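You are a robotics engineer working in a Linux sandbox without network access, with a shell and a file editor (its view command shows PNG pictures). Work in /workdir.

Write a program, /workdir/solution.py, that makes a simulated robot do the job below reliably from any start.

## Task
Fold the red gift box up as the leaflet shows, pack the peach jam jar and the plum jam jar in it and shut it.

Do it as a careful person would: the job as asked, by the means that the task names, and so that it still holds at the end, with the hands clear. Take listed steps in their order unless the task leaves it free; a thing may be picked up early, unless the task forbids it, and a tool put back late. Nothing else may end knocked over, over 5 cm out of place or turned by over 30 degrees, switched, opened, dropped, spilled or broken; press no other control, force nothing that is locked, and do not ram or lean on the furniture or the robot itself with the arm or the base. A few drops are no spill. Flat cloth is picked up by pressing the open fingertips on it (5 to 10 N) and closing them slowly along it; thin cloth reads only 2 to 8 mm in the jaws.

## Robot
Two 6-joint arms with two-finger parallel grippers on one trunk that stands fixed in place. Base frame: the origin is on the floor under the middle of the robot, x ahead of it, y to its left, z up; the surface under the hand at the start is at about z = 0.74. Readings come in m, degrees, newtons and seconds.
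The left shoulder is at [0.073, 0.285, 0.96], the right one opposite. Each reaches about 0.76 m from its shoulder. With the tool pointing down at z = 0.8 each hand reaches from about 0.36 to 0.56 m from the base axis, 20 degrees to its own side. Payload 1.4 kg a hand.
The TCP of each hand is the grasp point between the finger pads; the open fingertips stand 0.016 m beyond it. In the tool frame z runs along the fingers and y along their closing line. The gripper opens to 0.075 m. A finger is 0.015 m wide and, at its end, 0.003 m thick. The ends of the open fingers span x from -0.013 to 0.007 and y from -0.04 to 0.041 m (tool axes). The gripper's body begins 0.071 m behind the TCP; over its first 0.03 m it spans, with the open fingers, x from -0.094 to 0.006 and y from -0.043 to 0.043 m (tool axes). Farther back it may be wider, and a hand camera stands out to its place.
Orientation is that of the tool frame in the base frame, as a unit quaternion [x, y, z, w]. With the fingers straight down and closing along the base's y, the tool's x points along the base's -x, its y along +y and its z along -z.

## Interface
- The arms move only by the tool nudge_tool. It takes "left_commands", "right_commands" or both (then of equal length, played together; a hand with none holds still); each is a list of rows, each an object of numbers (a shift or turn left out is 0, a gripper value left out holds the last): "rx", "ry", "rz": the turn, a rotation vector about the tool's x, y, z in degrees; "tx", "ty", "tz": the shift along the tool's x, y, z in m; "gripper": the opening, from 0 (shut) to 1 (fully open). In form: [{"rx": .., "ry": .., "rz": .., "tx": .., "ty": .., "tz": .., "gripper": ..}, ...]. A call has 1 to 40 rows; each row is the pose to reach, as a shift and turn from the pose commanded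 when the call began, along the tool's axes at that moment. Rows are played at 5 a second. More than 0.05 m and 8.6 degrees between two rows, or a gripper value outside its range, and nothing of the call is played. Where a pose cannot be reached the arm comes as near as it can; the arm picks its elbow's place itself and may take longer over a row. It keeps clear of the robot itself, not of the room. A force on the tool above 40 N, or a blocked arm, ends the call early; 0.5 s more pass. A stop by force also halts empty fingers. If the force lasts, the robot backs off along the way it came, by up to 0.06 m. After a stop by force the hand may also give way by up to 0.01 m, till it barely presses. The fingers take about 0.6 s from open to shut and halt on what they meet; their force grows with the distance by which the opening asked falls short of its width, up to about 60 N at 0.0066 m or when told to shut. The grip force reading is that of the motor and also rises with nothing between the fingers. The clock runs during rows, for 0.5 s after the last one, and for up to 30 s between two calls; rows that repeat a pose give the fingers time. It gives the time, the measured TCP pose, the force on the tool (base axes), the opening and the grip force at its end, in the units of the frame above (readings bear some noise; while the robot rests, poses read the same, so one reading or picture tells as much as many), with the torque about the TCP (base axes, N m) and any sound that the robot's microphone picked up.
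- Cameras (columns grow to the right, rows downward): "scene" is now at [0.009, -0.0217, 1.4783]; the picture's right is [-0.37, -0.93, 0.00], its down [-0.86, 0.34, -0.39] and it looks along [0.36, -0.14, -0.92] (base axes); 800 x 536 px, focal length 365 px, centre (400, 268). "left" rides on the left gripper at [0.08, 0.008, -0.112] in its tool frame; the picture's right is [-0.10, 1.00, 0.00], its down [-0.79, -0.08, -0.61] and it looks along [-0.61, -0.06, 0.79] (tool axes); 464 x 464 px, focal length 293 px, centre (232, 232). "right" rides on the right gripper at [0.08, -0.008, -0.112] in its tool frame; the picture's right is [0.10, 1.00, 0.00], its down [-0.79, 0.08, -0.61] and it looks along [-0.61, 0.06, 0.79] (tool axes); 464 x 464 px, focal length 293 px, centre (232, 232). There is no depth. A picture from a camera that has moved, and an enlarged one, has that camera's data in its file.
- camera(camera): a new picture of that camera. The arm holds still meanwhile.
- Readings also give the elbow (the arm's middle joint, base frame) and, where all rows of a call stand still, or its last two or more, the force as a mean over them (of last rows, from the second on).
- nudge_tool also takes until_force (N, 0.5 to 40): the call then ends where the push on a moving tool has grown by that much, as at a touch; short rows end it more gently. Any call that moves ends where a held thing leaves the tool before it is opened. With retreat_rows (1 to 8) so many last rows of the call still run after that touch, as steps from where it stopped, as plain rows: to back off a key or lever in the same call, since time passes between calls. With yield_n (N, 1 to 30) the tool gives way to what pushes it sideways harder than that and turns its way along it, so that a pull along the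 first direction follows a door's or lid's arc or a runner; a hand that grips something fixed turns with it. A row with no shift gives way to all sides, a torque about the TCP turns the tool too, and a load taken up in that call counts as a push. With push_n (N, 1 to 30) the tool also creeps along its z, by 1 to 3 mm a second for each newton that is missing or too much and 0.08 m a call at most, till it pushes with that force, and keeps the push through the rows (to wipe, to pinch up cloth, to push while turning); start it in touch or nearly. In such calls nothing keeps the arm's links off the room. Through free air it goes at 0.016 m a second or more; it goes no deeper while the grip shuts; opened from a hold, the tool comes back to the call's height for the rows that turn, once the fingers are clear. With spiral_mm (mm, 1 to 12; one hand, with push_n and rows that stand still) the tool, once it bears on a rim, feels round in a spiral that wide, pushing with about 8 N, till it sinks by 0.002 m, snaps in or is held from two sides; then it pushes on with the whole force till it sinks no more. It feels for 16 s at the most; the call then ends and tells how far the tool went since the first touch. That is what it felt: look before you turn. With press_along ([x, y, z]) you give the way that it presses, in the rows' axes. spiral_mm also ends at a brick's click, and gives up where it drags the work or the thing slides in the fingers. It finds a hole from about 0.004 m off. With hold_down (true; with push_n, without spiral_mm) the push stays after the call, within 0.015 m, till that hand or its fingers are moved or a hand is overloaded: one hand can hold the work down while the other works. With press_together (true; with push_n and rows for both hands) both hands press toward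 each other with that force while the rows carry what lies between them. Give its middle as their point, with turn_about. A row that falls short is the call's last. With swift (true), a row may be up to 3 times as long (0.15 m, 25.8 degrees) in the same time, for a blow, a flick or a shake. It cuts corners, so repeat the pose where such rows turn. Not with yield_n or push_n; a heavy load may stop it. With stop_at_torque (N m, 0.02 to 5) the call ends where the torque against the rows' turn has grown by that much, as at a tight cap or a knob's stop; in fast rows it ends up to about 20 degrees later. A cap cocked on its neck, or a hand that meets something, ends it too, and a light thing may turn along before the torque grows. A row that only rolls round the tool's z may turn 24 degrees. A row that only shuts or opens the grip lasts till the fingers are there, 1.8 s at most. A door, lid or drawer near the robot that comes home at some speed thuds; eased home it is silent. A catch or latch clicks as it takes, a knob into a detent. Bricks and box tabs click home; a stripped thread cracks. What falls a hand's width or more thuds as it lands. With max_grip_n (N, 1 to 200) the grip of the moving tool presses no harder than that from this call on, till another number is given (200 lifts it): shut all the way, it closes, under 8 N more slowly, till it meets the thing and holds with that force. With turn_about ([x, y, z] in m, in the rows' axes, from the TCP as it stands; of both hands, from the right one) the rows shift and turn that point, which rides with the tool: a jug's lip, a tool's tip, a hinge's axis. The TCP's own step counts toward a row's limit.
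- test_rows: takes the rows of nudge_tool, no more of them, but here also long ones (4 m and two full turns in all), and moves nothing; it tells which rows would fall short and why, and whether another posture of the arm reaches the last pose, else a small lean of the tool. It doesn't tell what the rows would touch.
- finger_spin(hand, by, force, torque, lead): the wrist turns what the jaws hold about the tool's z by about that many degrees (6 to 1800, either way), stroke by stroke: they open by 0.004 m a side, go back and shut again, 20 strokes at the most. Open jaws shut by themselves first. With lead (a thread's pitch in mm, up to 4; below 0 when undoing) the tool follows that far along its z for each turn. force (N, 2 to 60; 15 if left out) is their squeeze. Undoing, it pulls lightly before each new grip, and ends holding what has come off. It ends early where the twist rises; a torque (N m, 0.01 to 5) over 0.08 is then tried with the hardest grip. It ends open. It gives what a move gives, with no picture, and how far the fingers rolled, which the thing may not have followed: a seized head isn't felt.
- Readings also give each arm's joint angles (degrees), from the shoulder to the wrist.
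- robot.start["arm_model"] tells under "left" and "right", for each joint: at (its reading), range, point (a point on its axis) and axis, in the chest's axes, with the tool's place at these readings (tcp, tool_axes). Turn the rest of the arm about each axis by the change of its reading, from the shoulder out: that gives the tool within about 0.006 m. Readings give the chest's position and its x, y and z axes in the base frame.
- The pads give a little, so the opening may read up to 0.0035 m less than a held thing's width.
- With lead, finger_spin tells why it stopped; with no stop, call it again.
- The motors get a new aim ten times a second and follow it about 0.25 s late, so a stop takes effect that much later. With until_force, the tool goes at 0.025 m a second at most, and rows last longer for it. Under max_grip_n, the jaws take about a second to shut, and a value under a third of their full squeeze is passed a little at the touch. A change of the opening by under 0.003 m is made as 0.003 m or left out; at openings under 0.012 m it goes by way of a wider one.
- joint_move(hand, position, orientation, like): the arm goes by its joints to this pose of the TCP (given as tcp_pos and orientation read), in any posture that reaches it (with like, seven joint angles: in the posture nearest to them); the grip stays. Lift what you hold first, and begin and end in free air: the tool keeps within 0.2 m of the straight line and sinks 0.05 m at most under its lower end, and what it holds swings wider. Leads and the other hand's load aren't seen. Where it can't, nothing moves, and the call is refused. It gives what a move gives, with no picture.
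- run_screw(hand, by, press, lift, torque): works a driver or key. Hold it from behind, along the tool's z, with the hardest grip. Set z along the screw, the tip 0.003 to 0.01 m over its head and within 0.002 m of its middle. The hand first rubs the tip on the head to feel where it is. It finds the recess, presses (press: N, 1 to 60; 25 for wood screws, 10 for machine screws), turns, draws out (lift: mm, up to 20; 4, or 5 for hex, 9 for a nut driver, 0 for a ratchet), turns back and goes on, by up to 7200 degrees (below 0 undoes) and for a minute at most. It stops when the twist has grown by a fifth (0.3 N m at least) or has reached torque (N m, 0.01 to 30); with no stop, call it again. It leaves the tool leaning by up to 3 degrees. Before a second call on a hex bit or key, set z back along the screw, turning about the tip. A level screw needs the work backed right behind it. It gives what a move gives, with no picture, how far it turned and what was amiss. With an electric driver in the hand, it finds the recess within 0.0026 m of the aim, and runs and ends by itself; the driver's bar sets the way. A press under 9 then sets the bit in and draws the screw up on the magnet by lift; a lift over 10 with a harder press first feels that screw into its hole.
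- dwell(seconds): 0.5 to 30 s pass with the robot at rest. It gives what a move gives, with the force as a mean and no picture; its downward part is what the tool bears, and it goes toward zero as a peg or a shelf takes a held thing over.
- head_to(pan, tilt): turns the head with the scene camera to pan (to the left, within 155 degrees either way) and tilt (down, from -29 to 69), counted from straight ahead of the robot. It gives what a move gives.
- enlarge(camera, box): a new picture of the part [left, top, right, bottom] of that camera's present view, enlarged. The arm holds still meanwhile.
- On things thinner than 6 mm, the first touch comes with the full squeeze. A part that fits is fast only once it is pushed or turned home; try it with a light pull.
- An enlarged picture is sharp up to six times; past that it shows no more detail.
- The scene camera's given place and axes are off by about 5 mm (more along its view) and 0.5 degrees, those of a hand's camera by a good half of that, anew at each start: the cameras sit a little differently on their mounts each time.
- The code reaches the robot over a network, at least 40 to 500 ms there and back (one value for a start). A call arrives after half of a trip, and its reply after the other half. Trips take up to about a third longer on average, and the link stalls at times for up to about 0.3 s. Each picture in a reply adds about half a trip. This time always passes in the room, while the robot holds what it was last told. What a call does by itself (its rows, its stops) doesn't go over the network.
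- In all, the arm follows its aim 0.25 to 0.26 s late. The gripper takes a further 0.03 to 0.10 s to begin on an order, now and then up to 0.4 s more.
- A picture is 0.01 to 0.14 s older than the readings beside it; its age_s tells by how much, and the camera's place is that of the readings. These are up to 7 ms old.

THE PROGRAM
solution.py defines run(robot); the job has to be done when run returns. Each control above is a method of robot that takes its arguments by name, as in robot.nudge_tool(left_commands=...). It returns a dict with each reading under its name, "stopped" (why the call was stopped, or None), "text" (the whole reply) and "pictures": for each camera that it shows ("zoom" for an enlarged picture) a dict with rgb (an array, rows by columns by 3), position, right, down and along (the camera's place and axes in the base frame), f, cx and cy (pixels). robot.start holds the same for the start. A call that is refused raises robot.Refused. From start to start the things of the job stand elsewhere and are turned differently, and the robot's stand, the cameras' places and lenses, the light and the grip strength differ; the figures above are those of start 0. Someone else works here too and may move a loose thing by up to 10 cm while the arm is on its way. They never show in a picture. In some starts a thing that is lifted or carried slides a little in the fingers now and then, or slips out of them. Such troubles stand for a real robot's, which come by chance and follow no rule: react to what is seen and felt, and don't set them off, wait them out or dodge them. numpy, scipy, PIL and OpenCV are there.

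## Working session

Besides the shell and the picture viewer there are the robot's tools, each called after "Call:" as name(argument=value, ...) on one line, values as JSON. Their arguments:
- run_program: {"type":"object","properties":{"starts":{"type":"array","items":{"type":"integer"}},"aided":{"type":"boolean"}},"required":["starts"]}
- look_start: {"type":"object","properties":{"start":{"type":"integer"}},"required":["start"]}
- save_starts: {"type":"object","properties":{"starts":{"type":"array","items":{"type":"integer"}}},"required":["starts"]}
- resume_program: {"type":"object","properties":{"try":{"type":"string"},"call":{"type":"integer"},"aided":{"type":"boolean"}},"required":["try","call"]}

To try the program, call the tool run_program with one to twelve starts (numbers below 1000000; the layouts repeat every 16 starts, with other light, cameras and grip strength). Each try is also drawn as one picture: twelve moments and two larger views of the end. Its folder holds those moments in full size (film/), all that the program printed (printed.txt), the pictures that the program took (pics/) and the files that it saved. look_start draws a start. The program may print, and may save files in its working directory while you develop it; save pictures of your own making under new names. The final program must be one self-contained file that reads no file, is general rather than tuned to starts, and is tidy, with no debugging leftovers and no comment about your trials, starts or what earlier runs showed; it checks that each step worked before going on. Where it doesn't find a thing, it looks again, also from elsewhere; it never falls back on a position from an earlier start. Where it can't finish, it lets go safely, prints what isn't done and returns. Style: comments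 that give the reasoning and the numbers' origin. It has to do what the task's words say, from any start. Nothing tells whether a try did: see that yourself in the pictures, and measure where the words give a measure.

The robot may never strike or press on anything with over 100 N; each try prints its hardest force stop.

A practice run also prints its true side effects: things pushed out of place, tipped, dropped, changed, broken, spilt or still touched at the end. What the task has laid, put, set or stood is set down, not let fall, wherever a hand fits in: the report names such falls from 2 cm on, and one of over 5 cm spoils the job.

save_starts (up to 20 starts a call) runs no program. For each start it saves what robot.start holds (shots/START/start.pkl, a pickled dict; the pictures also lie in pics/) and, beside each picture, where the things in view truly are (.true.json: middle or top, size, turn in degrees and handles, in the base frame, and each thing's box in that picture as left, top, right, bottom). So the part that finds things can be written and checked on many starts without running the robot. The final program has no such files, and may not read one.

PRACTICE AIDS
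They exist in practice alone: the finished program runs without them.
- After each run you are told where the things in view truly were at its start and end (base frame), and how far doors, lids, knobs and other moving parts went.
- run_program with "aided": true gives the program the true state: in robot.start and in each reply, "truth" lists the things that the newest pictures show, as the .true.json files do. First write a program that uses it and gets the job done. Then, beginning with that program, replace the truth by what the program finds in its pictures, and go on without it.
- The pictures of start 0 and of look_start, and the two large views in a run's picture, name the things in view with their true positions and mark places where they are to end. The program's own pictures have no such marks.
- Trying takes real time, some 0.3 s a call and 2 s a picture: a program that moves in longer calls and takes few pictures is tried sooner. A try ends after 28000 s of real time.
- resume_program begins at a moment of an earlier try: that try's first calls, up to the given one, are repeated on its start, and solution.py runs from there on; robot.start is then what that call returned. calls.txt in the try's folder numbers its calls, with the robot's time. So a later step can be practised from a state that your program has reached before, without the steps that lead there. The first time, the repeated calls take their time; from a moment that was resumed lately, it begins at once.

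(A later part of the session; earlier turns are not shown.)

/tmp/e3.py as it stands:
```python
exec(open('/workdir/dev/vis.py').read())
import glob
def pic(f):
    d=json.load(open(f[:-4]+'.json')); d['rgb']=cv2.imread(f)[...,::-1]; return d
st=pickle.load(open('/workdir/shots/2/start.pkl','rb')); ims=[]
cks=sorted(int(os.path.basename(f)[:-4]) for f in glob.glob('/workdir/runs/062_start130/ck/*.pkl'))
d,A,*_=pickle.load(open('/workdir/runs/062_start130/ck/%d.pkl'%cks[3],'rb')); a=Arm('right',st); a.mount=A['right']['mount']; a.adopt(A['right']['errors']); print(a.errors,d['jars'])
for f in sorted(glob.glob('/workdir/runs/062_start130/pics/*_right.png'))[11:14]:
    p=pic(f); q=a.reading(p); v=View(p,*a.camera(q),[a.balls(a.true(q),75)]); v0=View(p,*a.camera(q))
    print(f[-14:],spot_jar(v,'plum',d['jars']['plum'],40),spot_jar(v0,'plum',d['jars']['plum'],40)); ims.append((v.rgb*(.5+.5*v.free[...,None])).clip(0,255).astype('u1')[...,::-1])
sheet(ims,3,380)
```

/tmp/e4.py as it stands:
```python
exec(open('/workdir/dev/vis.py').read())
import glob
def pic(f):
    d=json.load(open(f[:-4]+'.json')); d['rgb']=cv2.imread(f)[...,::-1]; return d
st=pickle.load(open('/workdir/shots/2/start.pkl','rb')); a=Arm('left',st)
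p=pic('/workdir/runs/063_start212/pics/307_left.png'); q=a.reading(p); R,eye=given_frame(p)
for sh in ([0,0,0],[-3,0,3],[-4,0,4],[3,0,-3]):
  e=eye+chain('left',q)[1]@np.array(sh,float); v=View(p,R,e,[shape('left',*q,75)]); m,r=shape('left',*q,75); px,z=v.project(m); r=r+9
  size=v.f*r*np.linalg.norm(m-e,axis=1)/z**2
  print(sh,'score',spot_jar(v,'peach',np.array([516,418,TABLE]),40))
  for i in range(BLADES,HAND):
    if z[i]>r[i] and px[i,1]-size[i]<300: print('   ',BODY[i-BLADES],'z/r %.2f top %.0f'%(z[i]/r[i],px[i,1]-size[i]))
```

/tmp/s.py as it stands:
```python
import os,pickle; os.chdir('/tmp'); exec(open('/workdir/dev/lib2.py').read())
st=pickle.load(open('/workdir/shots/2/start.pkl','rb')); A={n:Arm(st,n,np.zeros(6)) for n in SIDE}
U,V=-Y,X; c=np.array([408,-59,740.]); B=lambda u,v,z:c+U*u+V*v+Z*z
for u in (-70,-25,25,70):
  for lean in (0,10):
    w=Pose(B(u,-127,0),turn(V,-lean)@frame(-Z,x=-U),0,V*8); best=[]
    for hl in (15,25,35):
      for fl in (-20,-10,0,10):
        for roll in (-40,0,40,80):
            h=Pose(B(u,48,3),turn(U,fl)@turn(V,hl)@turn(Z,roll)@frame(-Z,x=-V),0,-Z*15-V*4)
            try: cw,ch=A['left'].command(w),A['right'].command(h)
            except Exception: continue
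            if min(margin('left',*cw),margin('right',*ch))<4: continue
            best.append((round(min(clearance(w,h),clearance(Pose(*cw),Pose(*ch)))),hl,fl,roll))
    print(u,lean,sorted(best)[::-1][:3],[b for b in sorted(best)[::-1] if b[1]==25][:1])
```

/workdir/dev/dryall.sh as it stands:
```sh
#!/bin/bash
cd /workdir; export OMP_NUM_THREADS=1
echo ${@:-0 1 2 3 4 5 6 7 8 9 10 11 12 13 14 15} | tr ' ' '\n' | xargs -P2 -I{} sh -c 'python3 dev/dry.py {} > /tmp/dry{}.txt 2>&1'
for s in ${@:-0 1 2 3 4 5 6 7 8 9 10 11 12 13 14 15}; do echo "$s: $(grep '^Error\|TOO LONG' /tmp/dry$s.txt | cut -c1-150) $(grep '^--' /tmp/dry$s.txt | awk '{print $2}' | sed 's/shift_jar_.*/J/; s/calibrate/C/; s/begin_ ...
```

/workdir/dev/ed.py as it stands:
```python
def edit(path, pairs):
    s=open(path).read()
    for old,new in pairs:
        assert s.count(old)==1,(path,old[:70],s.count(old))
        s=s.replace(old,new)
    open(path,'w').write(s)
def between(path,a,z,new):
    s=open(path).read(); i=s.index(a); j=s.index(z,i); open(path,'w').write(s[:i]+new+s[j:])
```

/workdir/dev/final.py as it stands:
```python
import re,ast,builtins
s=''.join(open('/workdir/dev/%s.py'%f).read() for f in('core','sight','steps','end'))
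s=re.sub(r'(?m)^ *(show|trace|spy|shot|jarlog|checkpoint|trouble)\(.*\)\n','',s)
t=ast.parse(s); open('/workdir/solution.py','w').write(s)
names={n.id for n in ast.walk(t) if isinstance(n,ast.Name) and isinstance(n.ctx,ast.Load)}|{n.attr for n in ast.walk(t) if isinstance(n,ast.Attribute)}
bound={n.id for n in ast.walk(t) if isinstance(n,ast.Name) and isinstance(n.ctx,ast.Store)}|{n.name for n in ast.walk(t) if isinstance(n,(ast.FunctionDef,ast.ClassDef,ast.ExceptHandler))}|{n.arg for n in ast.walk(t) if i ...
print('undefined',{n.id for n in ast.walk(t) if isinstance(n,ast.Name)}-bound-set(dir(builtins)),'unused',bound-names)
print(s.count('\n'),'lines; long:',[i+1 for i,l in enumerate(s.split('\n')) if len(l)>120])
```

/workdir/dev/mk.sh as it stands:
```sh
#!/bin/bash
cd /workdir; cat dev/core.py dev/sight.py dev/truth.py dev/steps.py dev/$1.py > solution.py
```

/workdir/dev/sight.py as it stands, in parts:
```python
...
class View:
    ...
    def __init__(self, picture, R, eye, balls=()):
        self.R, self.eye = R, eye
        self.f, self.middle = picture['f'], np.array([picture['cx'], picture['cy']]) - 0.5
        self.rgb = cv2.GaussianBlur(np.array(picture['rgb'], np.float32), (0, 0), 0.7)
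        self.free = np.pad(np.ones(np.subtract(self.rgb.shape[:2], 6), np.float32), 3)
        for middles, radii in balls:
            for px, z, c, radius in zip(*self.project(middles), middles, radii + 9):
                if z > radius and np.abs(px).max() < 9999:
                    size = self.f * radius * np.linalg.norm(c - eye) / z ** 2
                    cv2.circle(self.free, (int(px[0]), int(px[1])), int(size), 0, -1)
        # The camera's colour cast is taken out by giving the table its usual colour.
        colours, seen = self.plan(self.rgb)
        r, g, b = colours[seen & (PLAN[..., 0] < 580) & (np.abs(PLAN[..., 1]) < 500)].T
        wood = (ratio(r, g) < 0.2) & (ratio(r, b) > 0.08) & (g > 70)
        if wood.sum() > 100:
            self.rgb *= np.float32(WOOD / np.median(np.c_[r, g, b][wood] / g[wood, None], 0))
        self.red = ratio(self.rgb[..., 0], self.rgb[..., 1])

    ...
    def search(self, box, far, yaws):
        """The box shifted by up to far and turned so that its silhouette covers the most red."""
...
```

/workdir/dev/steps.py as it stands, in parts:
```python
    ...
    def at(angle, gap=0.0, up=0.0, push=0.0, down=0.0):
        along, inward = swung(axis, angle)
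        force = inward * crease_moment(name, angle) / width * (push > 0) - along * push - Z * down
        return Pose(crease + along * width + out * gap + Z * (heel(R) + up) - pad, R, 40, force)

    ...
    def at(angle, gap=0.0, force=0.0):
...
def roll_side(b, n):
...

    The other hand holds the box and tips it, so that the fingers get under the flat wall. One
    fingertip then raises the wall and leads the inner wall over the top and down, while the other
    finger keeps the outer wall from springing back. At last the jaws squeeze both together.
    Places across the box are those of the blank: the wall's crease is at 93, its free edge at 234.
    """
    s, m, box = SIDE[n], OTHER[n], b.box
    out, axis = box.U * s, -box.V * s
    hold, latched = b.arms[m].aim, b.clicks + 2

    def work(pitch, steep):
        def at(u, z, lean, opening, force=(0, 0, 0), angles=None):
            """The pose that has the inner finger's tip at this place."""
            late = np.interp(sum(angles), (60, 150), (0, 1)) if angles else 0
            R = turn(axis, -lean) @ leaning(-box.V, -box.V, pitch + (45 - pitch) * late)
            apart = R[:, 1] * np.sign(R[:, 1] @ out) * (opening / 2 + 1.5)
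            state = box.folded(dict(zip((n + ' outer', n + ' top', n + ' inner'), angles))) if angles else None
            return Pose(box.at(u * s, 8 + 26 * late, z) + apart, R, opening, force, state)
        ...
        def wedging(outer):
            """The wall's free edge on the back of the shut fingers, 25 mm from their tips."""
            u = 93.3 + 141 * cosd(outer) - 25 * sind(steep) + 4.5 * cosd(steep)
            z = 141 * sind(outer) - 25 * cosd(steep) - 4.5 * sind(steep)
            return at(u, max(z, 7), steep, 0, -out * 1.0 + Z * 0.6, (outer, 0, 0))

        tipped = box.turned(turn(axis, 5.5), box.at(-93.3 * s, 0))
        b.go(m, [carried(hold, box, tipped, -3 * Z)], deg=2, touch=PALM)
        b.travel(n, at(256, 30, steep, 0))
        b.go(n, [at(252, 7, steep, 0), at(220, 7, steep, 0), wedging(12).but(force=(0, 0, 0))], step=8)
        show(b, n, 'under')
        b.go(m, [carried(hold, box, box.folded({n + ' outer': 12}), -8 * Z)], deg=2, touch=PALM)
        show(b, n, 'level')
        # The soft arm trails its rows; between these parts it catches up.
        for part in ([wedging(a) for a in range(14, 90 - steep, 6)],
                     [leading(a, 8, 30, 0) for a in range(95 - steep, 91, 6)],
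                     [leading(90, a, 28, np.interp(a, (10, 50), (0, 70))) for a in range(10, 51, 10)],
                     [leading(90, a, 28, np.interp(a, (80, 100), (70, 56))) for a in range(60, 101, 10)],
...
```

View /workdir/pics/m.png

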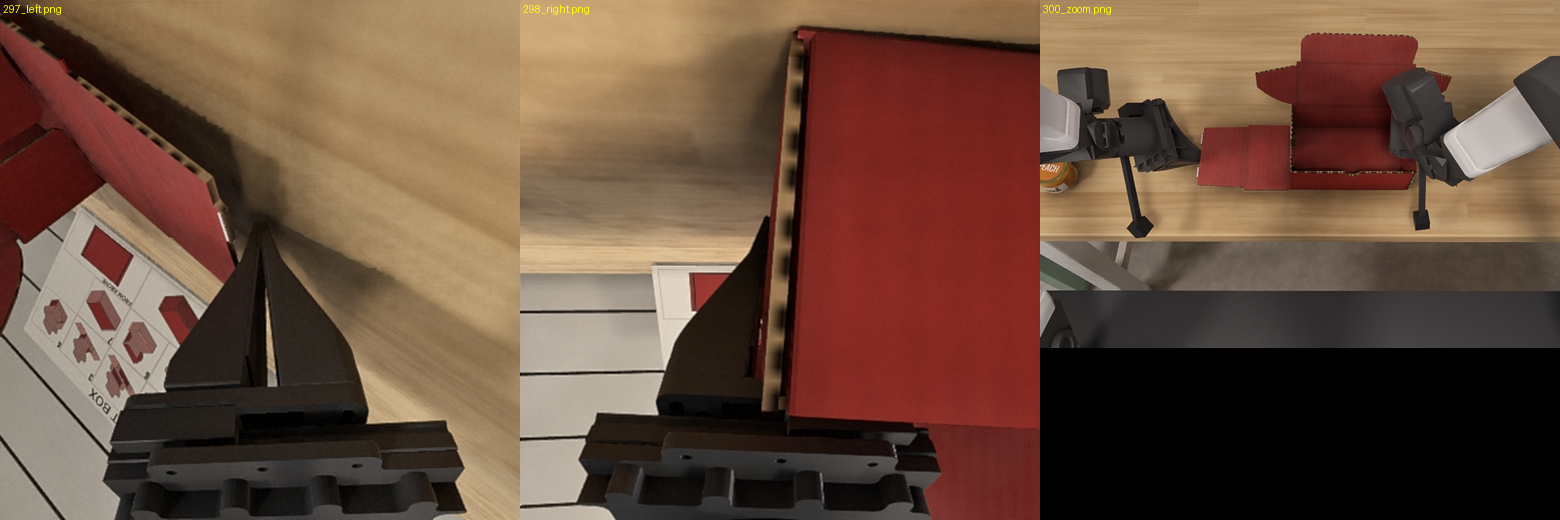

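```bash
cd /workdir; grep -h " under" runs/06[0-2]_start*/printed.txt | head -12 | cut -c1-330; sed -n 1,95p dev/truth.py
```

```text
# ---------------------------------------------------------------- DEV: truth and log
import os, time, pickle, traceback
np.set_printoptions(precision=1, suppress=True, linewidth=200)
LOG=open('log.txt','w'); DRY=False; TRUE={}; ANG={}; FRESH=set(); GAUGE=[np.eye(3),np.zeros(3)]; OVERRIDE=False; CNT=Counter()
def log(*a): print(*a,file=LOG); LOG.flush()
def dump(kind,d):
    CNT[kind]+=1; os.makedirs('data',exist_ok=True); pickle.dump(d,open('data/%s%03d.pkl'%(kind,CNT[kind]),'wb'))
def trace(b,step,option,why):
    if 'travel' in step.__qualname__ or ('shoot' in step.__qualname__ and not DRY): return
    if not why or (DRY and not b.rehearsing): log('   no' if why else 'FIT',step.__qualname__.replace('.<locals>',''),[o if isinstance(o,(str,dict)) else np.round(o[:,2] if np.ndim(o)==2 else o,2).tolist() if isinstance(o,(int,float,tuple,np.ndarray,np.number)) else '.' for o in option],why or '')
def spy(b,r):
    extra=[l for l in r.get('text','').split('\n') if l and not l.startswith(('left_','right_','chest','head','t:','left joints','right joints','stops so far'))]
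    if extra and 'nudge' not in extra[0] and not r.get('pictures'): log('  TEXT',extra)
def absorb(r):
    FRESH.clear()
    for t in r.get('truth',[]):
        k=t['name'].replace('red gift box ',''); TRUE[k]=t
        if 'now' in t:
            k=k.replace('wall top','top').replace(' wall','').replace('lid wing','wing').replace(' flap',''); ANG[k]=t['now']; FRESH.add(k)
def ab(k): return ''.join(w[0] for w in k.split()).upper() if ' ' in k else k
def angles(): return ' '.join('%s=%.0f'%(ab(k),ANG[k]) for k in sorted(FRESH) if abs(ANG[k])>1.6)
def gauged(t): p=GAUGE[0]@(np.array(t['centre'])*1000)+GAUGE[1]; p[2]=TABLE; return p
def true_state():
    t=TRUE['red gift box']; box=Box(GAUGE[0]@turn(Z,t['yaw']),gauged(t)).folded(ANG)
    if 8<t.get('tilt',0)<40 and abs(t['tilt']-box['back'])<6: box=box.folded({'floor':t['tilt']}); box=Box(box.R,box.t-(box.at(0,0,1.5)-box.t)*(1,1,0),box.angles)
    return box
def show(b,n,tag=''):
    if b.rehearsing or DRY: return
    a=b.arms[n]; L=b.box.R.T; tail=''
    if TRUE: t=true_state(); tail='| %s | box %s %d %s'%(angles(),(L@(t.t-b.box.t))[:2].round(0),round(wrap(t.yaw-b.box.yaw)),TRUE['red gift box']['tilt'])
    log(tag,n[0],'t%.0f'%b.reply['t'],'tip',L@(a.p-b.box.t),'err',L@(a.p-a.aim.p),'F',L@a.force,'w%.1f/%.0f'%(a.width,b.reply[n+'_grip_force']),tail)
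def shot(b,n,view,seen,found):
    a=b.arms[n]; log('shot',n[0],'found %d/%d'%(found.sum(),len(found)),'off',(seen.t+seen.R@seen.R.T@(a.p-seen.t)*0+seen.R@b.box.R.T@(a.p-b.box.t)-a.p),rotvec(seen.R@b.box.R.T),'lag',a.q-a.command,'dp',a.p-a.aim.p)
    dump('sag',(n,a.q,a.command))
def jarlog(b,name,place,plain):
    log('jar seen',name,'%.2f'%plain,'vs scene',(place-b.jars[name])[:2],'vs truth',(place-gauged(TRUE[name+' jam jar']))[:2] if TRUE else '')
def trouble(b,where,e):
    if not DRY and where!='retreat': b.robot.enlarge(camera='scene',box=[220,110,580,420]); log('PIC',b.robot.n,angles())
    log('TROUBLE',where,repr(e),'t%.0f'%b.reply['t'],[(f.name,f.lineno) for f in traceback.extract_tb(e.__traceback__) if f.name not in('first','work','go','<lambda>')][-5:])
_track=track
def track(view,box,doubtful):
    got,share=_track(view,box,doubtful); caller=traceback.extract_stack()[-2].name
    est=' '.join('%s=%.0f'%(ab(k),got[k]) for k in PANEL if abs(got[k])>2.5)
    if not TRUE: log('see',caller,'%.2f'%share,got.t[:2],'%.1f'%got.yaw,est); t=None
    else:
        t=true_state(); d={k:got[k]-t[k] for k in FRESH}; worst={ab(k):round(v) for k,v in d.items() if abs(v)>2.5}
        bad=got.apart(t)>5 or (caller=='look' and any(abs(v)>7+5*('ear' in k) for k,v in d.items() if 'top' not in k and 'inner' not in k))
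        log('SEE-BAD' if bad else 'see',caller,CNT['look']+1,'%.2f'%share,(got.t-t.t)[:2],'%.1f'%wrap(got.yaw-t.yaw),worst or '')
        if bad and OVERRIDE: got,share=got.placed(*t.t[:2],t.yaw).folded({k:t[k] for k in [*FRESH,'floor']}),1
    dump('look',dict(pic=dict(LAST[0],rgb=cv2.imencode('.png',LAST[0]['rgb'])[1]),R=view.R,eye=view.eye,free=cv2.imencode('.png',np.uint8(view.free))[1],prior=(box.R,box.t,box.angles),doubtful=doubtful,true=t and (t.R,t.t,t.angles),fresh=set(FRESH),caller=caller))
    return got,share
LAST=[None]
class Counted:
    def __init__(s,robot,n=0): s._r,s.n,s.start=robot,n,robot.start; s.Refused=getattr(robot,'Refused',KeyError); absorb(robot.start)
    def __getattr__(s,k):
        def f(**kw):
            r=getattr(s._r,k)(**kw); s.n+=1; absorb(r or {})
            if r and r.get('pictures'): LAST[0]=list(r['pictures'].values())[-1]
            return r
        return f
def startno(): return int(os.getcwd().split('start')[-1]) if 'start' in os.getcwd() else int(os.environ.get('ST',2))
def checkpoint(b,step):
    tag=step if isinstance(step,str) else step[0].__name__+''.join('_'+a for a in step[1:] if isinstance(a,str)) if step else 'done'
    est=' '.join('%s=%.0f'%(ab(k),b.box[k]) for k in PANEL if abs(b.box[k])>2.5)
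    if DRY: return log('--',tag,b.box.t[:2].round(0),round(b.box.yaw),est)
    def flat(v): return ('Pose',dict(vars(v),box=None)) if isinstance(v,Pose) else ('Box',v.R,v.t,v.angles) if isinstance(v,Box) else v
    d={k:v for k,v in vars(b).items() if k not in('robot','reply','arms','box','overview','tries')}
    arms={n:dict({k:flat(v) for k,v in vars(a).items()},shots=[tuple(map(flat,s)) for s in a.shots]) for n,a in b.arms.items()}
    tries={(k[0].__name__,*k[1:]):v for k,v in b.tries.items()}; o=b.overview
    os.makedirs('ck',exist_ok=True); pickle.dump((d,arms,flat(b.box),tries,(o.R,o.eye),b.robot.n,TRUE,ANG,GAUGE),open(f'ck/{b.robot.n}.pkl','wb'))
    log('==',tag,'call',b.robot.n,'t%.0f'%b.reply['t'],'cpu%.0f'%time.process_time(),b.box.t[:2].round(0),round(b.box.yaw),est,'| jars',{k:(p-gauged(TRUE[k+' jam jar']))[:2].round(0).tolist() for k,p in b.jars.items() if np.linalg.norm(p-gauged(TRUE[k+' jam jar']))>3.5} if TRUE else '',{k:round(v) for k,v in b.packed.items()} or '')
def resume(robot,run,call):
    d,arms,box,tries,frame,n,t,a,g=pickle.load(open(f'/workdir/runs/{run}/ck/{call}.pkl','rb'))
    def un(v): return Pose(**v[1]) if isinstance(v,tuple) and isinstance(v[0],str) and v[0]=='Pose' else Box(*v[1:]) if isinstance(v,tuple) and isinstance(v[0],str) and v[0]=='Box' else v
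    b=Bot.__new__(Bot); b.unfit=0; vars(b).update(d); b.robot,b.reply,b.box=Counted(robot,n),robot.start,un(box); TRUE.update(t); ANG.update(a); GAUGE[:]=g; b.arms={}
    for k,st in arms.items(): b.arms[k]=Arm.__new__(Arm); vars(b.arms[k]).update({x:un(v) for x,v in st.items() if x!='shots'},shots=[tuple(map(un,s)) for s in st['shots']])
    b.tries=Counter({(globals()[k[0]],*k[1:]):v for k,v in tries.items() if k[0] in globals()})
    class F: R,eye=frame
    b.overview=F
    if not DRY: scene_view(b)
    return b
def begin(robot):
    b=Bot(Counted(robot)); b.home(); survey(b)
    if TRUE:
        t=true_state(); GAUGE[0]=b.box.R@t.R.T; GAUGE[1]=b.box.t-GAUGE[0]@t.t
        log('survey',(b.box.t-t.t)[:2],'%.1f'%wrap(b.box.yaw-t.yaw),'room',b.room,'vs',[590,780,720,620,720,760,625,670,750,600,740,710,770,720,690,680][startno()%16])
    return b
def run(robot):
    if DRY: return main(robot)
    try: main(robot)
    except Exception as e:
        log('ERROR',repr(e),[(f.name,f.lineno) for f in traceback.extract_tb(e.__traceback__) if f.name!='first'])
        robot.camera(camera='scene')
```

```bash
cd /workdir; grep -h -A1 "^under" runs/062_start*/log.txt | grep -v '^--' | cut -c1-200 | head -48; echo; grep -h "^under" runs/0[56]*_start*/log.txt | python3 -c "
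import sys,re,numpy as np
R=[]
for l in sys.stdin:
    m=re.search(r'tip \[(.*?)\] err \[(.*?)\] F \[(.*?)\]',l); t=l.split('box')[-1].split()[-1] if 'box' in l else 'nan'
    R.append([float(x) for g in m.groups() for x in g.split()]+[float(t)])
R=np.array(R); np.set_printoptions(precision=1,suppress=True,linewidth=200); print(len(R)); print(np.nanpercentile(R,[0,5,25,50,75,95,100],axis=0))"
```

```text
under r t522 tip [220.3   7.4 -25.2] err [ 1.4 -0.6 -1.5] F [ 1.   0.6 -0.1] w0.0/40 | back=89 front=87 LBE=90 LFE=88 LO=5 | box [-2. -2.] 0 5
level r t524 tip [221.3   7.4   5.1] err [ 1.6 -0.6 -1.2] F [ 0.6 -0.5 -0.8] w0.0/40 | back=88 front=87 LBE=90 LFE=88 RI=2 RO=6 RT=3 | box [-0. -2.] 0 1
under l t566 tip [-222.1    8.6  -25.8] err [-3.2  0.6 -2.1] F [-1.5 -0.   0.1] w0.0/41 | back=88 front=88 RBE=90 RFE=90 RI=90 RO=90 RT=90 | box [ 1. -1.] -1 5
level l t568 tip [-223.     8.9    4.6] err [-3.3  0.9 -1.8] F [-0.9  0.1  0.4] w0.0/41 | back=88 front=88 LI=2 LO=5 LT=3 RBE=90 RFE=90 RI=90 RO=90 RT=91 | box [ 2. -1.] -1 1
under r t635 tip [220.6   7.1 -25.3] err [ 1.7 -0.9 -1.6] F [ 1.1  0.5 -0.2] w0.0/40 | back=90 front=87 LBE=90 LFE=88 LO=5 | box [-1. -2.] 1 5
level r t636 tip [221.6   7.1   4.9] err [ 1.8 -0.9 -1.4] F [ 0.8  0.1 -0.4] w0.0/40 | back=90 front=87 LBE=90 LFE=88 RI=2 RO=6 RT=3 | box [-1. -2.] 1 1
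under l t679 tip [-219.7    8.2  -24. ] err [-0.8  0.2 -0.3] F [-1.1  1.  -0.1] w0.0/43 | back=90 front=88 RBE=90 RFE=90 RI=90 RO=90 RT=91 | box [ 1. -1.] 0 5
level l t681 tip [-220.9    9.4    6. ] err [-1.2  1.4 -0.3] F [-0.5  0.4 -0.2] w0.0/43 | back=90 front=88 LI=2 LO=5 LT=2 RBE=90 RFE=90 RI=90 RO=90 RT=91 | box [-1. -1.] -1 1
under r t622 tip [220.6   7.  -25.2] err [ 1.7 -1.  -1.5] F [ 0.2  0.3 -0.5] w0.0/44 | back=86 front=87 LBE=88 LFE=88 LO=5 | box [-1. -1.] 1 5
level r t624 tip [221.7   6.9   5. ] err [ 1.9 -1.1 -1.3] F [ 0.3  0.9 -0.6] w0.0/44 | back=86 front=87 LBE=89 LFE=88 RI=2 RO=6 RT=3 | box [-0. -1.] 0 1
under l t669 tip [-220.1    8.4  -23.6] err [-1.2  0.4  0.1] F [0.3 0.4 1.4] w0.0/42 | back=87 front=88 RBE=90 RFE=90 RI=90 RO=90 RT=90 | box [1. 0.] -1 5
level l t671 tip [-221.4    8.6    6. ] err [-1.7  0.6 -0.3] F [-0.5  0.4 -0.9] w0.0/42 | back=87 front=88 LI=2 LO=6 LT=3 RBE=90 RFE=90 RI=90 RO=90 RT=91 | box [1. 0.] -1 1
under r t571 tip [220.5   8.4 -22.9] err [1.6 0.4 0.8] F [0.9 0.4 0.5] w0.0/44 | back=90 front=88 LBE=89 LFE=89 LO=5 | box [-1. -2.] 0 5
level r t572 tip [221.1   8.4   7.2] err [1.4 0.4 0.9] F [ 1.7 -0.9  1.4] w0.0/44 | back=90 front=88 LBE=90 LFE=89 RI=2 RO=5 RT=2 | box [-0. -2.] 0 1
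under l t617 tip [-219.7    8.3  -24.7] err [-0.8  0.3 -1. ] F [-0.5  0.2  0.4] w0.0/45 | back=90 front=88 RBE=90 RFE=90 RI=89 RO=90 RT=91 | box [ 1. -1.] -1 5
level l t618 tip [-221.1    8.4    5.3] err [-1.3  0.4 -1. ] F [-0.9  1.3 -0.4] w0.0/44 | back=90 front=88 LI=2 LO=5 LT=2 RBE=90 RFE=90 RI=89 RO=90 RT=91 | box [ 0. -1.] -1 2
under r t577 tip [221.6   7.4 -24.8] err [ 2.7 -0.6 -1.1] F [ 0.6 -0.8 -0.7] w0.0/43 | back=90 front=87 LBE=90 LFE=88 LO=5 | box [-1. -0.] 1 5
level r t579 tip [222.6   7.4   5.6] err [ 2.8 -0.6 -0.7] F [ 0.8  0.1 -0.4] w0.0/43 | back=89 front=87 LBE=91 LFE=88 RI=3 RO=6 RT=3 | box [-0. -0.] 1 1
under l t624 tip [-219.4    6.9  -24.2] err [-0.5 -1.1 -0.4] F [-0.3  0.5 -0.4] w0.0/44 | back=89 front=88 RBE=90 RFE=90 RI=89 RO=90 RT=91 | box [1. 0.] -1 5
level l t626 tip [-220.5    7.1    5.7] err [-0.7 -0.9 -0.6] F [-1.2 -0.1 -1.1] w0.0/43 | back=89 front=88 LI=3 LO=6 LT=3 RBE=90 RFE=90 RI=89 RO=90 RT=91 | box [0. 0.] -2 1
under r t570 tip [221.3   7.4 -24.9] err [ 2.4 -0.6 -1.2] F [ 1.4 -0.9  0.4] w0.0/45 | back=90 front=88 LBE=89 LFE=88 LO=5 | box [-2. -1.] 0 5
level r t572 tip [222.5   8.4   5.4] err [ 2.8  0.4 -0.9] F [ 1.2  0.4 -0.5] w0.0/44 | back=89 front=88 LBE=89 LFE=88 RI=3 RO=6 RT=3 | box [-0. -1.] 0 1
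under l t621 tip [-221.7    5.6  -25.6] err [-2.8 -2.4 -1.9] F [-1.5 -0.5  1.5] w0.0/44 | back=89 front=88 RBE=90 RFE=90 RI=89 RO=90 RT=92 | box [ 2. -1.] -1 4
level l t623 tip [-222.7    5.6    4.7] err [-3.  -2.4 -1.6] F [-1.   0.9  0.2] w0.0/45 | back=89 front=88 LI=2 LO=5 LT=2 RBE=90 RFE=90 RI=89 RO=90 RT=92 | box [ 1. -1.] -1 1
under r t619 tip [218.8   7.3 -23.7] err [-0.1 -0.7  0. ] F [ 0.6  0.7 -0.1] w0.0/42 | back=89 front=87 LBE=90 LFE=89 LO=5 | box [-1. -0.] 1 5
level r t621 tip [219.7   7.3   6.3] err [-0.1 -0.7 -0. ] F [0.5 0.3 0.1] w0.0/42 | back=89 front=87 LBE=90 LFE=89 RI=3 RO=6 RT=3 | box [-0. -0.] 1 1
under l t673 tip [-220.8    8.2  -24.6] err [-1.9  0.2 -0.9] F [-0.9 -0.1  0.1] w0.0/42 | back=88 front=88 RBE=90 RFE=90 RI=89 RO=90 RT=91 | box [2. 1.] 0 5
level l t675 tip [-221.8    8.6    5.6] err [-2.   0.6 -0.7] F [-0.5  0.5 -0.4] w0.0/42 | back=88 front=88 LI=2 LO=6 LT=3 RBE=90 RFE=90 RI=89 RO=90 RT=91 | box [0. 1.] 0 1
under r t610 tip [220.3   6.6 -25.2] err [ 1.4 -1.4 -1.5] F [ 1.7 -0.2 -0.5] w0.0/44 | back=88 front=87 LBE=88 LFE=88 LO=5 | box [-1.  0.] 1 5
level r t612 tip [221.3   6.5   5. ] err [ 1.5 -1.5 -1.3] F [ 0.8 -0.5 -0.3] w0.0/44 | back=87 front=87 LBE=88 LFE=88 RI=3 RO=7 RT=3 | box [1. 0.] 1 1
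under l t662 tip [-219.2    5.4  -26. ] err [-0.3 -2.6 -2.3] F [-1.3 -0.6  0.8] w0.0/44 | back=88 front=88 RBE=90 RFE=90 RI=88 RO=90 RT=92 | box [2. 0.] -1 4
level l t663 tip [-220.3    5.4    4. ] err [-0.5 -2.6 -2.3] F [-0.6  1.1  1. ] w0.0/43 | back=88 front=88 LI=2 LO=5 LT=2 RBE=90 RFE=90 RI=88 RO=90 RT=92 | box [2. 0.] -1 1
under r t622 tip [221.2   7.7 -25.3] err [ 2.3 -0.3 -1.6] F [1.4 0.6 0.1] w0.0/46 | back=90 front=88 LBE=89 LFE=88 LO=5 | box [-0. -1.] 0 5
level r t624 tip [222.2   7.7   4.9] err [ 2.5 -0.3 -1.4] F [ 1.2 -1.2 -0.1] w0.0/46 | back=90 front=88 LBE=90 LFE=88 RI=2 RO=6 RT=3 | box [ 0. -1.] 0 1
under l t668 tip [-220.6    7.1  -24.3] err [-1.7 -0.9 -0.6] F [-0.4  0.1 -0.9] w0.0/45 | back=90 front=88 RBE=90 RFE=90 RI=90 RO=90 RT=90 | box [ 1. -1.] -2 5
level l t670 tip [-221.3    7.1    5.5] err [-1.6 -0.9 -0.8] F [-1.1  0.9  0.6] w0.0/45 | back=90 front=88 LI=2 LO=4 LT=2 RBE=90 RFE=90 RI=90 RO=90 RT=90 | box [ 1. -1.] -2 1
under r t590 tip [220.6   7.4 -25.7] err [ 1.7 -0.6 -2. ] F [ 2.4 -0.4  0.9] w0.0/42 | back=90 front=87 LBE=90 LFE=88 LO=5 | box [-1. -2.] 0 5
level r t591 tip [221.7   7.4   4.5] err [ 1.9 -0.6 -1.8] F [ 1.3  0.8 -0.8] w0.0/42 | back=89 front=87 LBE=91 LFE=88 RI=3 RO=6 RT=3 | box [-0. -2.] 0 1
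under l t633 tip [-220.5    8.3  -25.5] err [-1.6  0.3 -1.8] F [-1.4  1.  -0.5] w0.0/42 | back=90 front=88 RBE=90 RFE=90 RI=90 RO=90 RT=91 | box [ 1. -1.] -1 4
level l t635 tip [-221.4    8.4    4.7] err [-1.6  0.4 -1.6] F [-0.1  1.3 -0.6] w0.0/42 | back=90 front=88 LI=2 LO=5 LT=2 RBE=90 RFE=90 RI=90 RO=90 RT=91 | box [ 1. -2.] -1 1
under r t588 tip [219.2   8.2 -24.6] err [ 0.3  0.2 -0.9] F [ 0.8  0.9 -0.2] w0.0/38 | back=90 front=87 LBE=89 LFE=90 LO=5 | box [-1. -1.] 0 5
level r t590 tip [220.3   8.2   5.4] err [ 0.5  0.2 -0.9] F [ 0.6  0.6 -0.7] w0.0/38 | back=89 front=87 LBE=90 LFE=90 RI=2 RO=6 RT=3 | box [-1. -1.] 0 1
under l t645 tip [-219.8    6.1  -23.9] err [-0.9 -1.9 -0.2] F [-0.1  0.1  1.4] w0.0/41 | back=90 front=88 RBE=90 RFE=90 RI=90 RO=90 RT=91 | box [ 4. -2.] -1 5
level l t647 tip [-220.4    6.6    6.3] err [-0.7 -1.4 -0. ] F [-0.6  0.8 -0.9] w0.0/40 | back=90 front=88 LI=2 LO=5 LT=2 RBE=90 RFE=90 RI=90 RO=90 RT=91 | box [ 3. -2.] -1 1

51
[[-223.6    4.   -26.    -4.7   -4.    -2.3   -5.    -1.5   -2.4    4. ]
 [-221.9    5.5  -25.8   -3.    -2.5   -2.1   -1.9   -1.1   -0.9    4. ]
 [-219.8    7.   -25.3   -0.9   -0.9   -1.6   -0.9   -0.4   -0.4    5. ]
 [-218.8    7.4  -24.8   -0.1   -0.6   -1.1    0.2    0.1   -0.1    5. ]
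 [ 220.4    8.2  -24.4    1.5    0.2   -0.6    0.9    0.6    0.5    5. ]
 [ 221.4    9.   -23.4    2.5    1.     0.3    2.     1.1    1.6    5. ]
 [ 224.     9.4  -22.9    5.1    1.4    0.8    2.7    1.3    5.1    6. ]]
```

```bash
cd /workdir; export OMP_NUM_THREADS=1; python3 - <<'E'
import sys; sys.path.insert(0,'dev')
from ed import *
edit('dev/sight.py',[("                if z > radius and np.abs(px).max() < 9999:\n",
 "                # A ball right beside the lens, like the camera's bracket, would give a far too large circle.\n"
 "                if z > 2 * radius and np.abs(px).max() < 9999:\n")])
edit('dev/steps.py',[("return at(u, max(z, 7), steep, 0,","return at(u, max(z, low), steep, 0,"),
 ("[at(252, 7, steep, 0), at(220, 7, steep, 0), wedging(12)","[at(252, low, steep, 0), at(220, low, steep, 0), wedging(12)"),
 ("    hold, latched = b.arms[m].aim, b.clicks + 2\n",
  "    hold, latched = b.arms[m].aim, b.clicks + 2\n"
  "    low = 11   # the fingertips pass midway under the lifted edge; leaning forward, they would jam on the table\n")])
E
python3 /tmp/e3.py; python3 /tmp/e4.py | grep score; dev/mk.sh all; time dev/dryall.sh 2>&1 | tail -20
```

```text
[-0.3 -0.1  0.4  0.8 -0.6  2.5 11.8 -0.6  0.8  0.2 -0.7 -2.7  0.5  3.3  0.2  0.2  0.2] {'plum': array([ 250., -338.,  740.]), 'peach': array([354., 450., 740.])}
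/072_right.png (array([ 249., -337.,  740.]), np.float32(0.7557924)) (array([ 249., -337.,  740.]), np.float32(0.7565114))
/082_right.png (array([ 249., -336.,  740.]), np.float32(0.75640494)) (array([ 249., -336.,  740.]), np.float32(0.7573166))
/093_right.png (array([ 249., -337.,  740.]), np.float32(0.7577598)) (array([ 249., -337.,  740.]), np.float32(0.75897175))
[0, 0, 0] score (array([516., 418., 740.]), np.float32(0.6348182))
[-3, 0, 3] score (array([518., 418., 740.]), np.float32(0.6565345))
[-4, 0, 4] score (array([519., 418., 740.]), np.float32(0.6617835))
[3, 0, -3] score (array([514., 417., 740.]), np.float32(0.6129263))
0:  CJJFFFSCeSeSbWPPLdone rows 2630 calls 240 sim~ 742.0 cpu 29
1:  CJFFSCeeeebbWPPLdone rows 2624 calls 239 sim~ 739.9000000000001 cpu 27
2:  CJJFFFSCeeeebWPPLdone rows 2713 calls 249 sim~ 766.7 cpu 32
3:  CJFFFSCeSeSbWPPLdone rows 2553 calls 232 sim~ 719.4000000000001 cpu 24
4:  CJJFSCeeeebbWPPLdone rows 2592 calls 243 sim~ 737.1 cpu 26
5:  CJJFFFSCeeeebWPPLdone rows 2693 calls 249 sim~ 762.7 cpu 38
6:  CJJFSCeSeSbbWPPLdone rows 2494 calls 233 sim~ 708.5 cpu 27
7:  CJJFSCeeeebbWPPLdone rows 2625 calls 245 sim~ 745.5 cpu 30
8:  CJJFSSCeeeebbWPPLdone rows 2668 calls 248 sim~ 756.8000000000001 cpu 32
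9:  CJJFFFSCeSeSbWPPLdone rows 2600 calls 239 sim~ 735.1 cpu 26
10:  CJJFSSCeeeebbWPPLdone rows 2674 calls 249 sim~ 758.9000000000001 cpu 28
11:  CJJFFFFSCeeeebWPPLdone rows 2740 calls 255 sim~ 777.5 cpu 38
12:  CJJFSCeeeebbWPPLdone rows 2628 calls 242 sim~ 743.4000000000001 cpu 27
13:  CJJFFFFSCeeeebWPPLdone rows 2729 calls 255 sim~ 775.3000000000001 cpu 38
14:  CJFSCeeeebbWPPLdone rows 2546 calls 235 sim~ 720.7 cpu 28
15:  CJJFSCeeeebbWPPLdone rows 2587 calls 242 sim~ 735.2 cpu 27
real	4m14.389s
user	7m53.500s
sys	0m5.570s
```

View /workdir/pics/m.png

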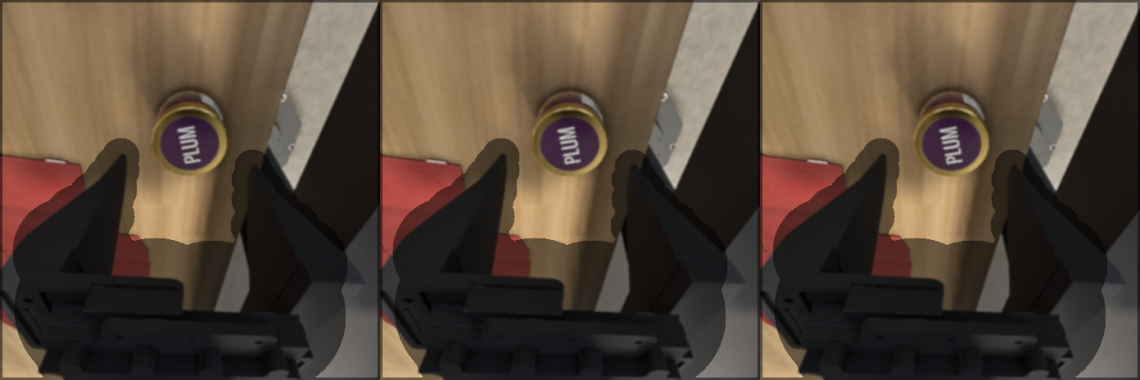

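```bash
cd /workdir; export OMP_NUM_THREADS=1; python3 dev/final.py; diff dev/old/final_v1.py solution.py; cp solution.py dev/old/final_v2.py
```

```text
undefined set() unused {None, '_', 'run', '__getitem__', '__init__'}
1905 lines; long: []
744c744,745
<                 if z > radius and np.abs(px).max() < 9999:
---
>                 # A ball right beside the lens, like the camera's bracket, would give a far too large circle.
>                 if z > 2 * radius and np.abs(px).max() < 9999:
1528a1530
>     low = 11   # the fingertips pass midway under the lifted edge; leaning forward, they would jam on the table
1556c1558
<             return at(u, max(z, 7), steep, 0, -out * 1.0 + Z * 0.6, (outer, 0, 0))
---
>             return at(u, max(z, low), steep, 0, -out * 1.0 + Z * 0.6, (outer, 0, 0))
1561c1563
<         b.go(n, [at(252, 7, steep, 0), at(220, 7, steep, 0), wedging(12).but(force=(0, 0, 0))], step=8)
---
>         b.go(n, [at(252, low, steep, 0), at(220, low, steep, 0), wedging(12).but(force=(0, 0, 0))], step=8)
```

Call:
run_program(starts=[304,305,307,308,309,311,312,313,315,316,317,319])

```text
start 304: the program ran to its end; ended at 853 s after 348 calls; force stops 0; side effects: none; picture: runs/065_start304/film.png
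truly, at the start (base frame, m): red gift box middle [0.279, -0.14, 0.741], turned -121.0 degrees; peach jam jar middle [0.415, 0.109, 0.761], turned -147.0 degrees; red gift box inside top [0.283, -0.142, 0.743], turned -121.0 degrees; plum jam jar middle [0.267, -0.421, 0.761], turned 124.0 degrees; red gift box left front ear middle [0.261, 0.004, 0.741], turned to -0.0 degrees (shut 90.0, open 0.0); red gift box right back ear middle [0.297, -0.285, 0.741], turned to 0.0 degrees (shut 90.0, open 0.0); red gift box right outer wall middle [0.214, -0.25, 0.741], turned to -0.0 degrees (shut 90.0, open 0.0); red gift box left outer wall middle [0.344, -0.03, 0.741], turned to -0.0 degrees (shut 90.0, open 0.0); red gift box right wall top middle [0.195, -0.282, 0.741], turned to 0.0 degrees (shut 90.0, open 0.0); red gift box left wall top middle [0.363, 0.002, 0.741], turned to 0.0 degrees (shut 90.0, open 0.0); red gift box right inner wall middle [0.177, -0.314, 0.741], turned to 0.0 degrees (shut 90.0, open 0.0); red gift box left inner wall middle [0.382, 0.033, 0.741], turned to 0.0 degrees (shut 90.0, open 0.0); red gift box right lid wing middle [0.379, -0.324, 0.741], turned to 0.0 degrees (shut 90.0, open 0.0); red gift box front wall middle [0.202, -0.094, 0.741], turned to 0.0 degrees (shut 90.0, open 0.0); red gift box back wall middle [0.357, -0.186, 0.741], turned to -0.0 degrees (shut 90.0, open 0.0); red gift box right front ear middle [0.144, -0.194, 0.741], turned to -0.0 degrees (shut 90.0, open 0.0)
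truly, at the end (base frame, m): red gift box middle [0.406, -0.003, 0.741], turned -87.0 degrees; peach jam jar middle [0.405, 0.034, 0.764], turned -145.0 degrees; red gift box right wall top middle [0.41, -0.093, 0.81], turned to 90.0 degrees (shut 90.0, open 0.0); red gift box right front ear middle [0.378, -0.094, 0.774], turned to 89.5 degrees (shut 90.0, open 0.0); red gift box left wall top middle [0.401, 0.087, 0.809], turned to 90.5 degrees (shut 90.0, open 0.0); red gift box right outer wall middle [0.41, -0.096, 0.776], turned to 89.6 degrees (shut 90.0, open 0.0); red gift box right inner wall middle [0.41, -0.089, 0.776], turned to 89.4 degrees (shut 90.0, open 0.0); red gift box left front ear middle [0.37, 0.086, 0.774], turned to 89.5 degrees (shut 90.0, open 0.0); red gift box left outer wall middle [0.401, 0.091, 0.776], turned to 89.6 degrees (shut 90.0, open 0.0)
truly, parts that move: red gift box left front ear turns from 90 (shut) to 0 (open) degrees: -0 at the start, -74.6 to 166 on the way, 89.5 at the end; red gift box right back ear turns from 90 (shut) to 0 (open) degrees: 0 at the start, 0 to 172 on the way, 89.5 at the end; red gift box right outer wall turns from 90 (shut) to 0 (open) degrees: -0 at the start, -0.2 to 90.4 on the way, 89.6 at the end; red gift box left outer wall turns from 90 (shut) to 0 (open) degrees: -0 at the start, -0 to 90.4 on the way, 89.6 at the end; red gift box right wall top turns from 90 (shut) to 0 (open) degrees: 0 at the start, 0 to 99.4 on the way, 90 at the end; red gift box left wall top turns from 90 (shut) to 0 (open) degrees: 0 at the start, 0 to 98.4 on the way, 90.5 at the end; red gift box right inner wall turns from 90 (shut) to 0 (open) degrees: 0 at the start, 0 to 99 on the way, 89.4 at the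 end; red gift box left inner wall turns from 90 (shut) to 0 (open) degrees: 0 at the start, 0 to 99.4 on the way, 88.9 at the end
calibrate
shift jar peach left
shift jar plum right
begin folding
begin folding
begin folding
slide
calibrate
turn front ear left
slide
turn front ear right
slide
raise back ear right
raise back ear left
raise walls
pack jar peach left
pack jar plum right
shut lid
Done: the box is folded, holds both jars and is shut.

start 305: the program ran to its end; ended at 853 s after 333 calls; force stops 0; side effects: none; picture: runs/065_start305/film.png
truly, at the start (base frame, m): red gift box middle [0.523, -0.17, 0.741], turned 17.0 degrees; peach jam jar middle [0.41, 0.271, 0.761], turned -102.0 degrees; red gift box inside top [0.522, -0.166, 0.743], turned 17.0 degrees; plum jam jar middle [0.542, -0.447, 0.761], turned -83.0 degrees; red gift box left inner wall middle [0.33, -0.229, 0.741], turned to 0.0 degrees (shut 90.0, open 0.0); red gift box left front ear middle [0.439, -0.289, 0.741], turned to -0.0 degrees (shut 90.0, open 0.0); red gift box left wall top middle [0.365, -0.218, 0.741], turned to 0.0 degrees (shut 90.0, open 0.0); red gift box tuck flap middle [0.446, 0.083, 0.741], turned to -0.0 degrees (shut 90.0, open 0.0); red gift box left outer wall middle [0.401, -0.207, 0.741], turned to -0.0 degrees (shut 90.0, open 0.0)
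truly, at the end (base frame, m): red gift box middle [0.405, -0.007, 0.741], turned -95.0 degrees; peach jam jar middle [0.4, 0.028, 0.764], turned -107.0 degrees; red gift box right wall top middle [0.398, -0.097, 0.81], turned to 89.2 degrees (shut 90.0, open 0.0); red gift box right front ear middle [0.366, -0.094, 0.774], turned to 89.5 degrees (shut 90.0, open 0.0); red gift box right outer wall middle [0.397, -0.1, 0.776], turned to 89.6 degrees (shut 90.0, open 0.0); red gift box right inner wall middle [0.398, -0.093, 0.776], turned to 90.2 degrees (shut 90.0, open 0.0); red gift box right lid wing middle [0.4, -0.083, 0.783], turned to 103.2 degrees (shut 90.0, open 0.0); red gift box left wall top middle [0.413, 0.083, 0.81], turned to 89.5 degrees (shut 90.0, open 0.0)
truly, parts that move: red gift box left inner wall turns from 90 (shut) to 0 (open) degrees: 0 at the start, 0 to 107 on the way, 89.9 at the end; red gift box left front ear turns from 90 (shut) to 0 (open) degrees: -0 at the start, -47.3 to 165.3 on the way, 89.5 at the end; red gift box left wall top turns from 90 (shut) to 0 (open) degrees: 0 at the start, 0 to 99.3 on the way, 89.5 at the end; red gift box tuck flap turns from 90 (shut) to 0 (open) degrees: -0 at the start, -0 to 114.7 on the way, 88.2 at the end; red gift box left outer wall turns from 90 (shut) to 0 (open) degrees: -0 at the start, -0 to 90.4 on the way, 89.6 at the end; red gift box front wall turns from 90 (shut) to 0 (open) degrees: 0 at the start, 0 to 152.6 on the way, 89.3 at the end; red gift box left back ear turns from 90 (shut) to 0 (open) degrees: 0 at the start, 0 to 172 on the way, 89.5 at the end; red gift box left lid wing turns from 90 (shut) to 0 (open) degrees: 0 at the start, 0 to 172 on the way, 100.1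 at the end
calibrate
shift jar peach left
begin folding
begin folding
slide
calibrate
turn front ear left
turn front ear left
turn front ear right
turn front ear right
raise back ear left
raise back ear right
raise walls
pack jar plum right
pack jar peach left
shut lid
Done: the box is folded, holds both jars and is shut.

start 307: the program ran to its end; ended at 855 s after 344 calls; force stops 0; side effects: none; picture: runs/065_start307/film.png
truly, at the start (base frame, m): red gift box middle [0.315, 0.026, 0.741], turned -61.0 degrees; peach jam jar middle [0.432, 0.442, 0.761], turned -4.0 degrees; red gift box inside top [0.319, 0.028, 0.743], turned -61.0 degrees; plum jam jar middle [0.406, -0.322, 0.761], turned -87.0 degrees; red gift box right front ear middle [0.293, -0.118, 0.741], turned to -0.0 degrees (shut 90.0, open 0.0); red gift box right outer wall middle [0.377, -0.085, 0.741], turned to -0.0 degrees (shut 90.0, open 0.0); red gift box right wall top middle [0.395, -0.118, 0.741], turned to 0.0 degrees (shut 90.0, open 0.0); red gift box front wall middle [0.236, -0.017, 0.741], turned to 0.0 degrees (shut 90.0, open 0.0); red gift box right inner wall middle [0.413, -0.15, 0.741], turned to 0.0 degrees (shut 90.0, open 0.0); red gift box right back ear middle [0.449, -0.031, 0.741], turned to 0.0 degrees (shut 90.0, open 0.0); red gift box back wall middle [0.394, 0.071, 0.741], turned to -0.0 degrees (shut 90.0, open 0.0); red gift box left outer wall middle [0.253, 0.138, 0.741], turned to -0.0 degrees (shut 90.0, open 0.0); red gift box left wall top middle [0.235, 0.17, 0.741], turned to 0.0 degrees (shut 90.0, open 0.0); red gift box left back ear middle [0.337, 0.17, 0.741], turned to 0.0 degrees (shut 90.0, open 0.0);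 red gift box left inner wall middle [0.217, 0.203, 0.741], turned to 0.0 degrees (shut 90.0, open 0.0); red gift box left front ear middle [0.181, 0.084, 0.741], turned to -0.0 degrees (shut 90.0, open 0.0)
truly, at the end (base frame, m): red gift box middle [0.415, 0.007, 0.741], turned -92.0 degrees; peach jam jar middle [0.406, 0.042, 0.764], turned -9.0 degrees; red gift box right wall top middle [0.411, -0.083, 0.81], turned to 89.0 degrees (shut 90.0, open 0.0); red gift box left wall top middle [0.418, 0.097, 0.81], turned to 89.4 degrees (shut 90.0, open 0.0); red gift box left front ear middle [0.387, 0.098, 0.774], turned to 89.5 degrees (shut 90.0, open 0.0); red gift box right front ear middle [0.379, -0.082, 0.774], turned to 89.5 degrees (shut 90.0, open 0.0); red gift box right outer wall middle [0.411, -0.087, 0.776], turned to 89.6 degrees (shut 90.0, open 0.0); red gift box left outer wall middle [0.418, 0.1, 0.776], turned to 89.6 degrees (shut 90.0, open 0.0)
truly, parts that move: red gift box right front ear turns from 90 (shut) to 0 (open) degrees: -0 at the start, -74.3 to 166 on the way, 89.5 at the end; red gift box right outer wall turns from 90 (shut) to 0 (open) degrees: -0 at the start, -0.4 to 90.4 on the way, 89.6 at the end; red gift box right wall top turns from 90 (shut) to 0 (open) degrees: 0 at the start, 0 to 97.8 on the way, 89 at the end; red gift box front wall turns from 90 (shut) to 0 (open) degrees: 0 at the start, 0 to 160.2 on the way, 89.3 at the end; red gift box right inner wall turns from 90 (shut) to 0 (open) degrees: 0 at the start, 0 to 108.1 on the way, 90.4 at the end; red gift box right back ear turns from 90 (shut) to 0 (open) degrees: 0 at the start, 0 to 172 on the way, 89.5 at the end; red gift box back wall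 turns from 90 (shut) to 0 (open) degrees: -0 at the start, -0.2 to 91.1 on the way, 91.1 at the end; red gift box left outer wall turns from 90 (shut) to 0 (open) degrees: -0 at the start, -0 to 90.4 on the way, 89.6 at the end
calibrate
shift jar plum right
begin folding
begin folding
begin folding
slide
calibrate
turn front ear left
slide
turn front ear right
slide
raise back ear right
raise back ear left
raise walls
pack jar peach left
pack jar plum right
    broken off: the plum jar has been moved
pack jar plum right
shut lid
Done: the box is folded, holds both jars and is shut.

start 308: the program ran to its end; ended at 852 s after 347 calls; force stops 0; side effects: none; picture: runs/065_start308/film.png
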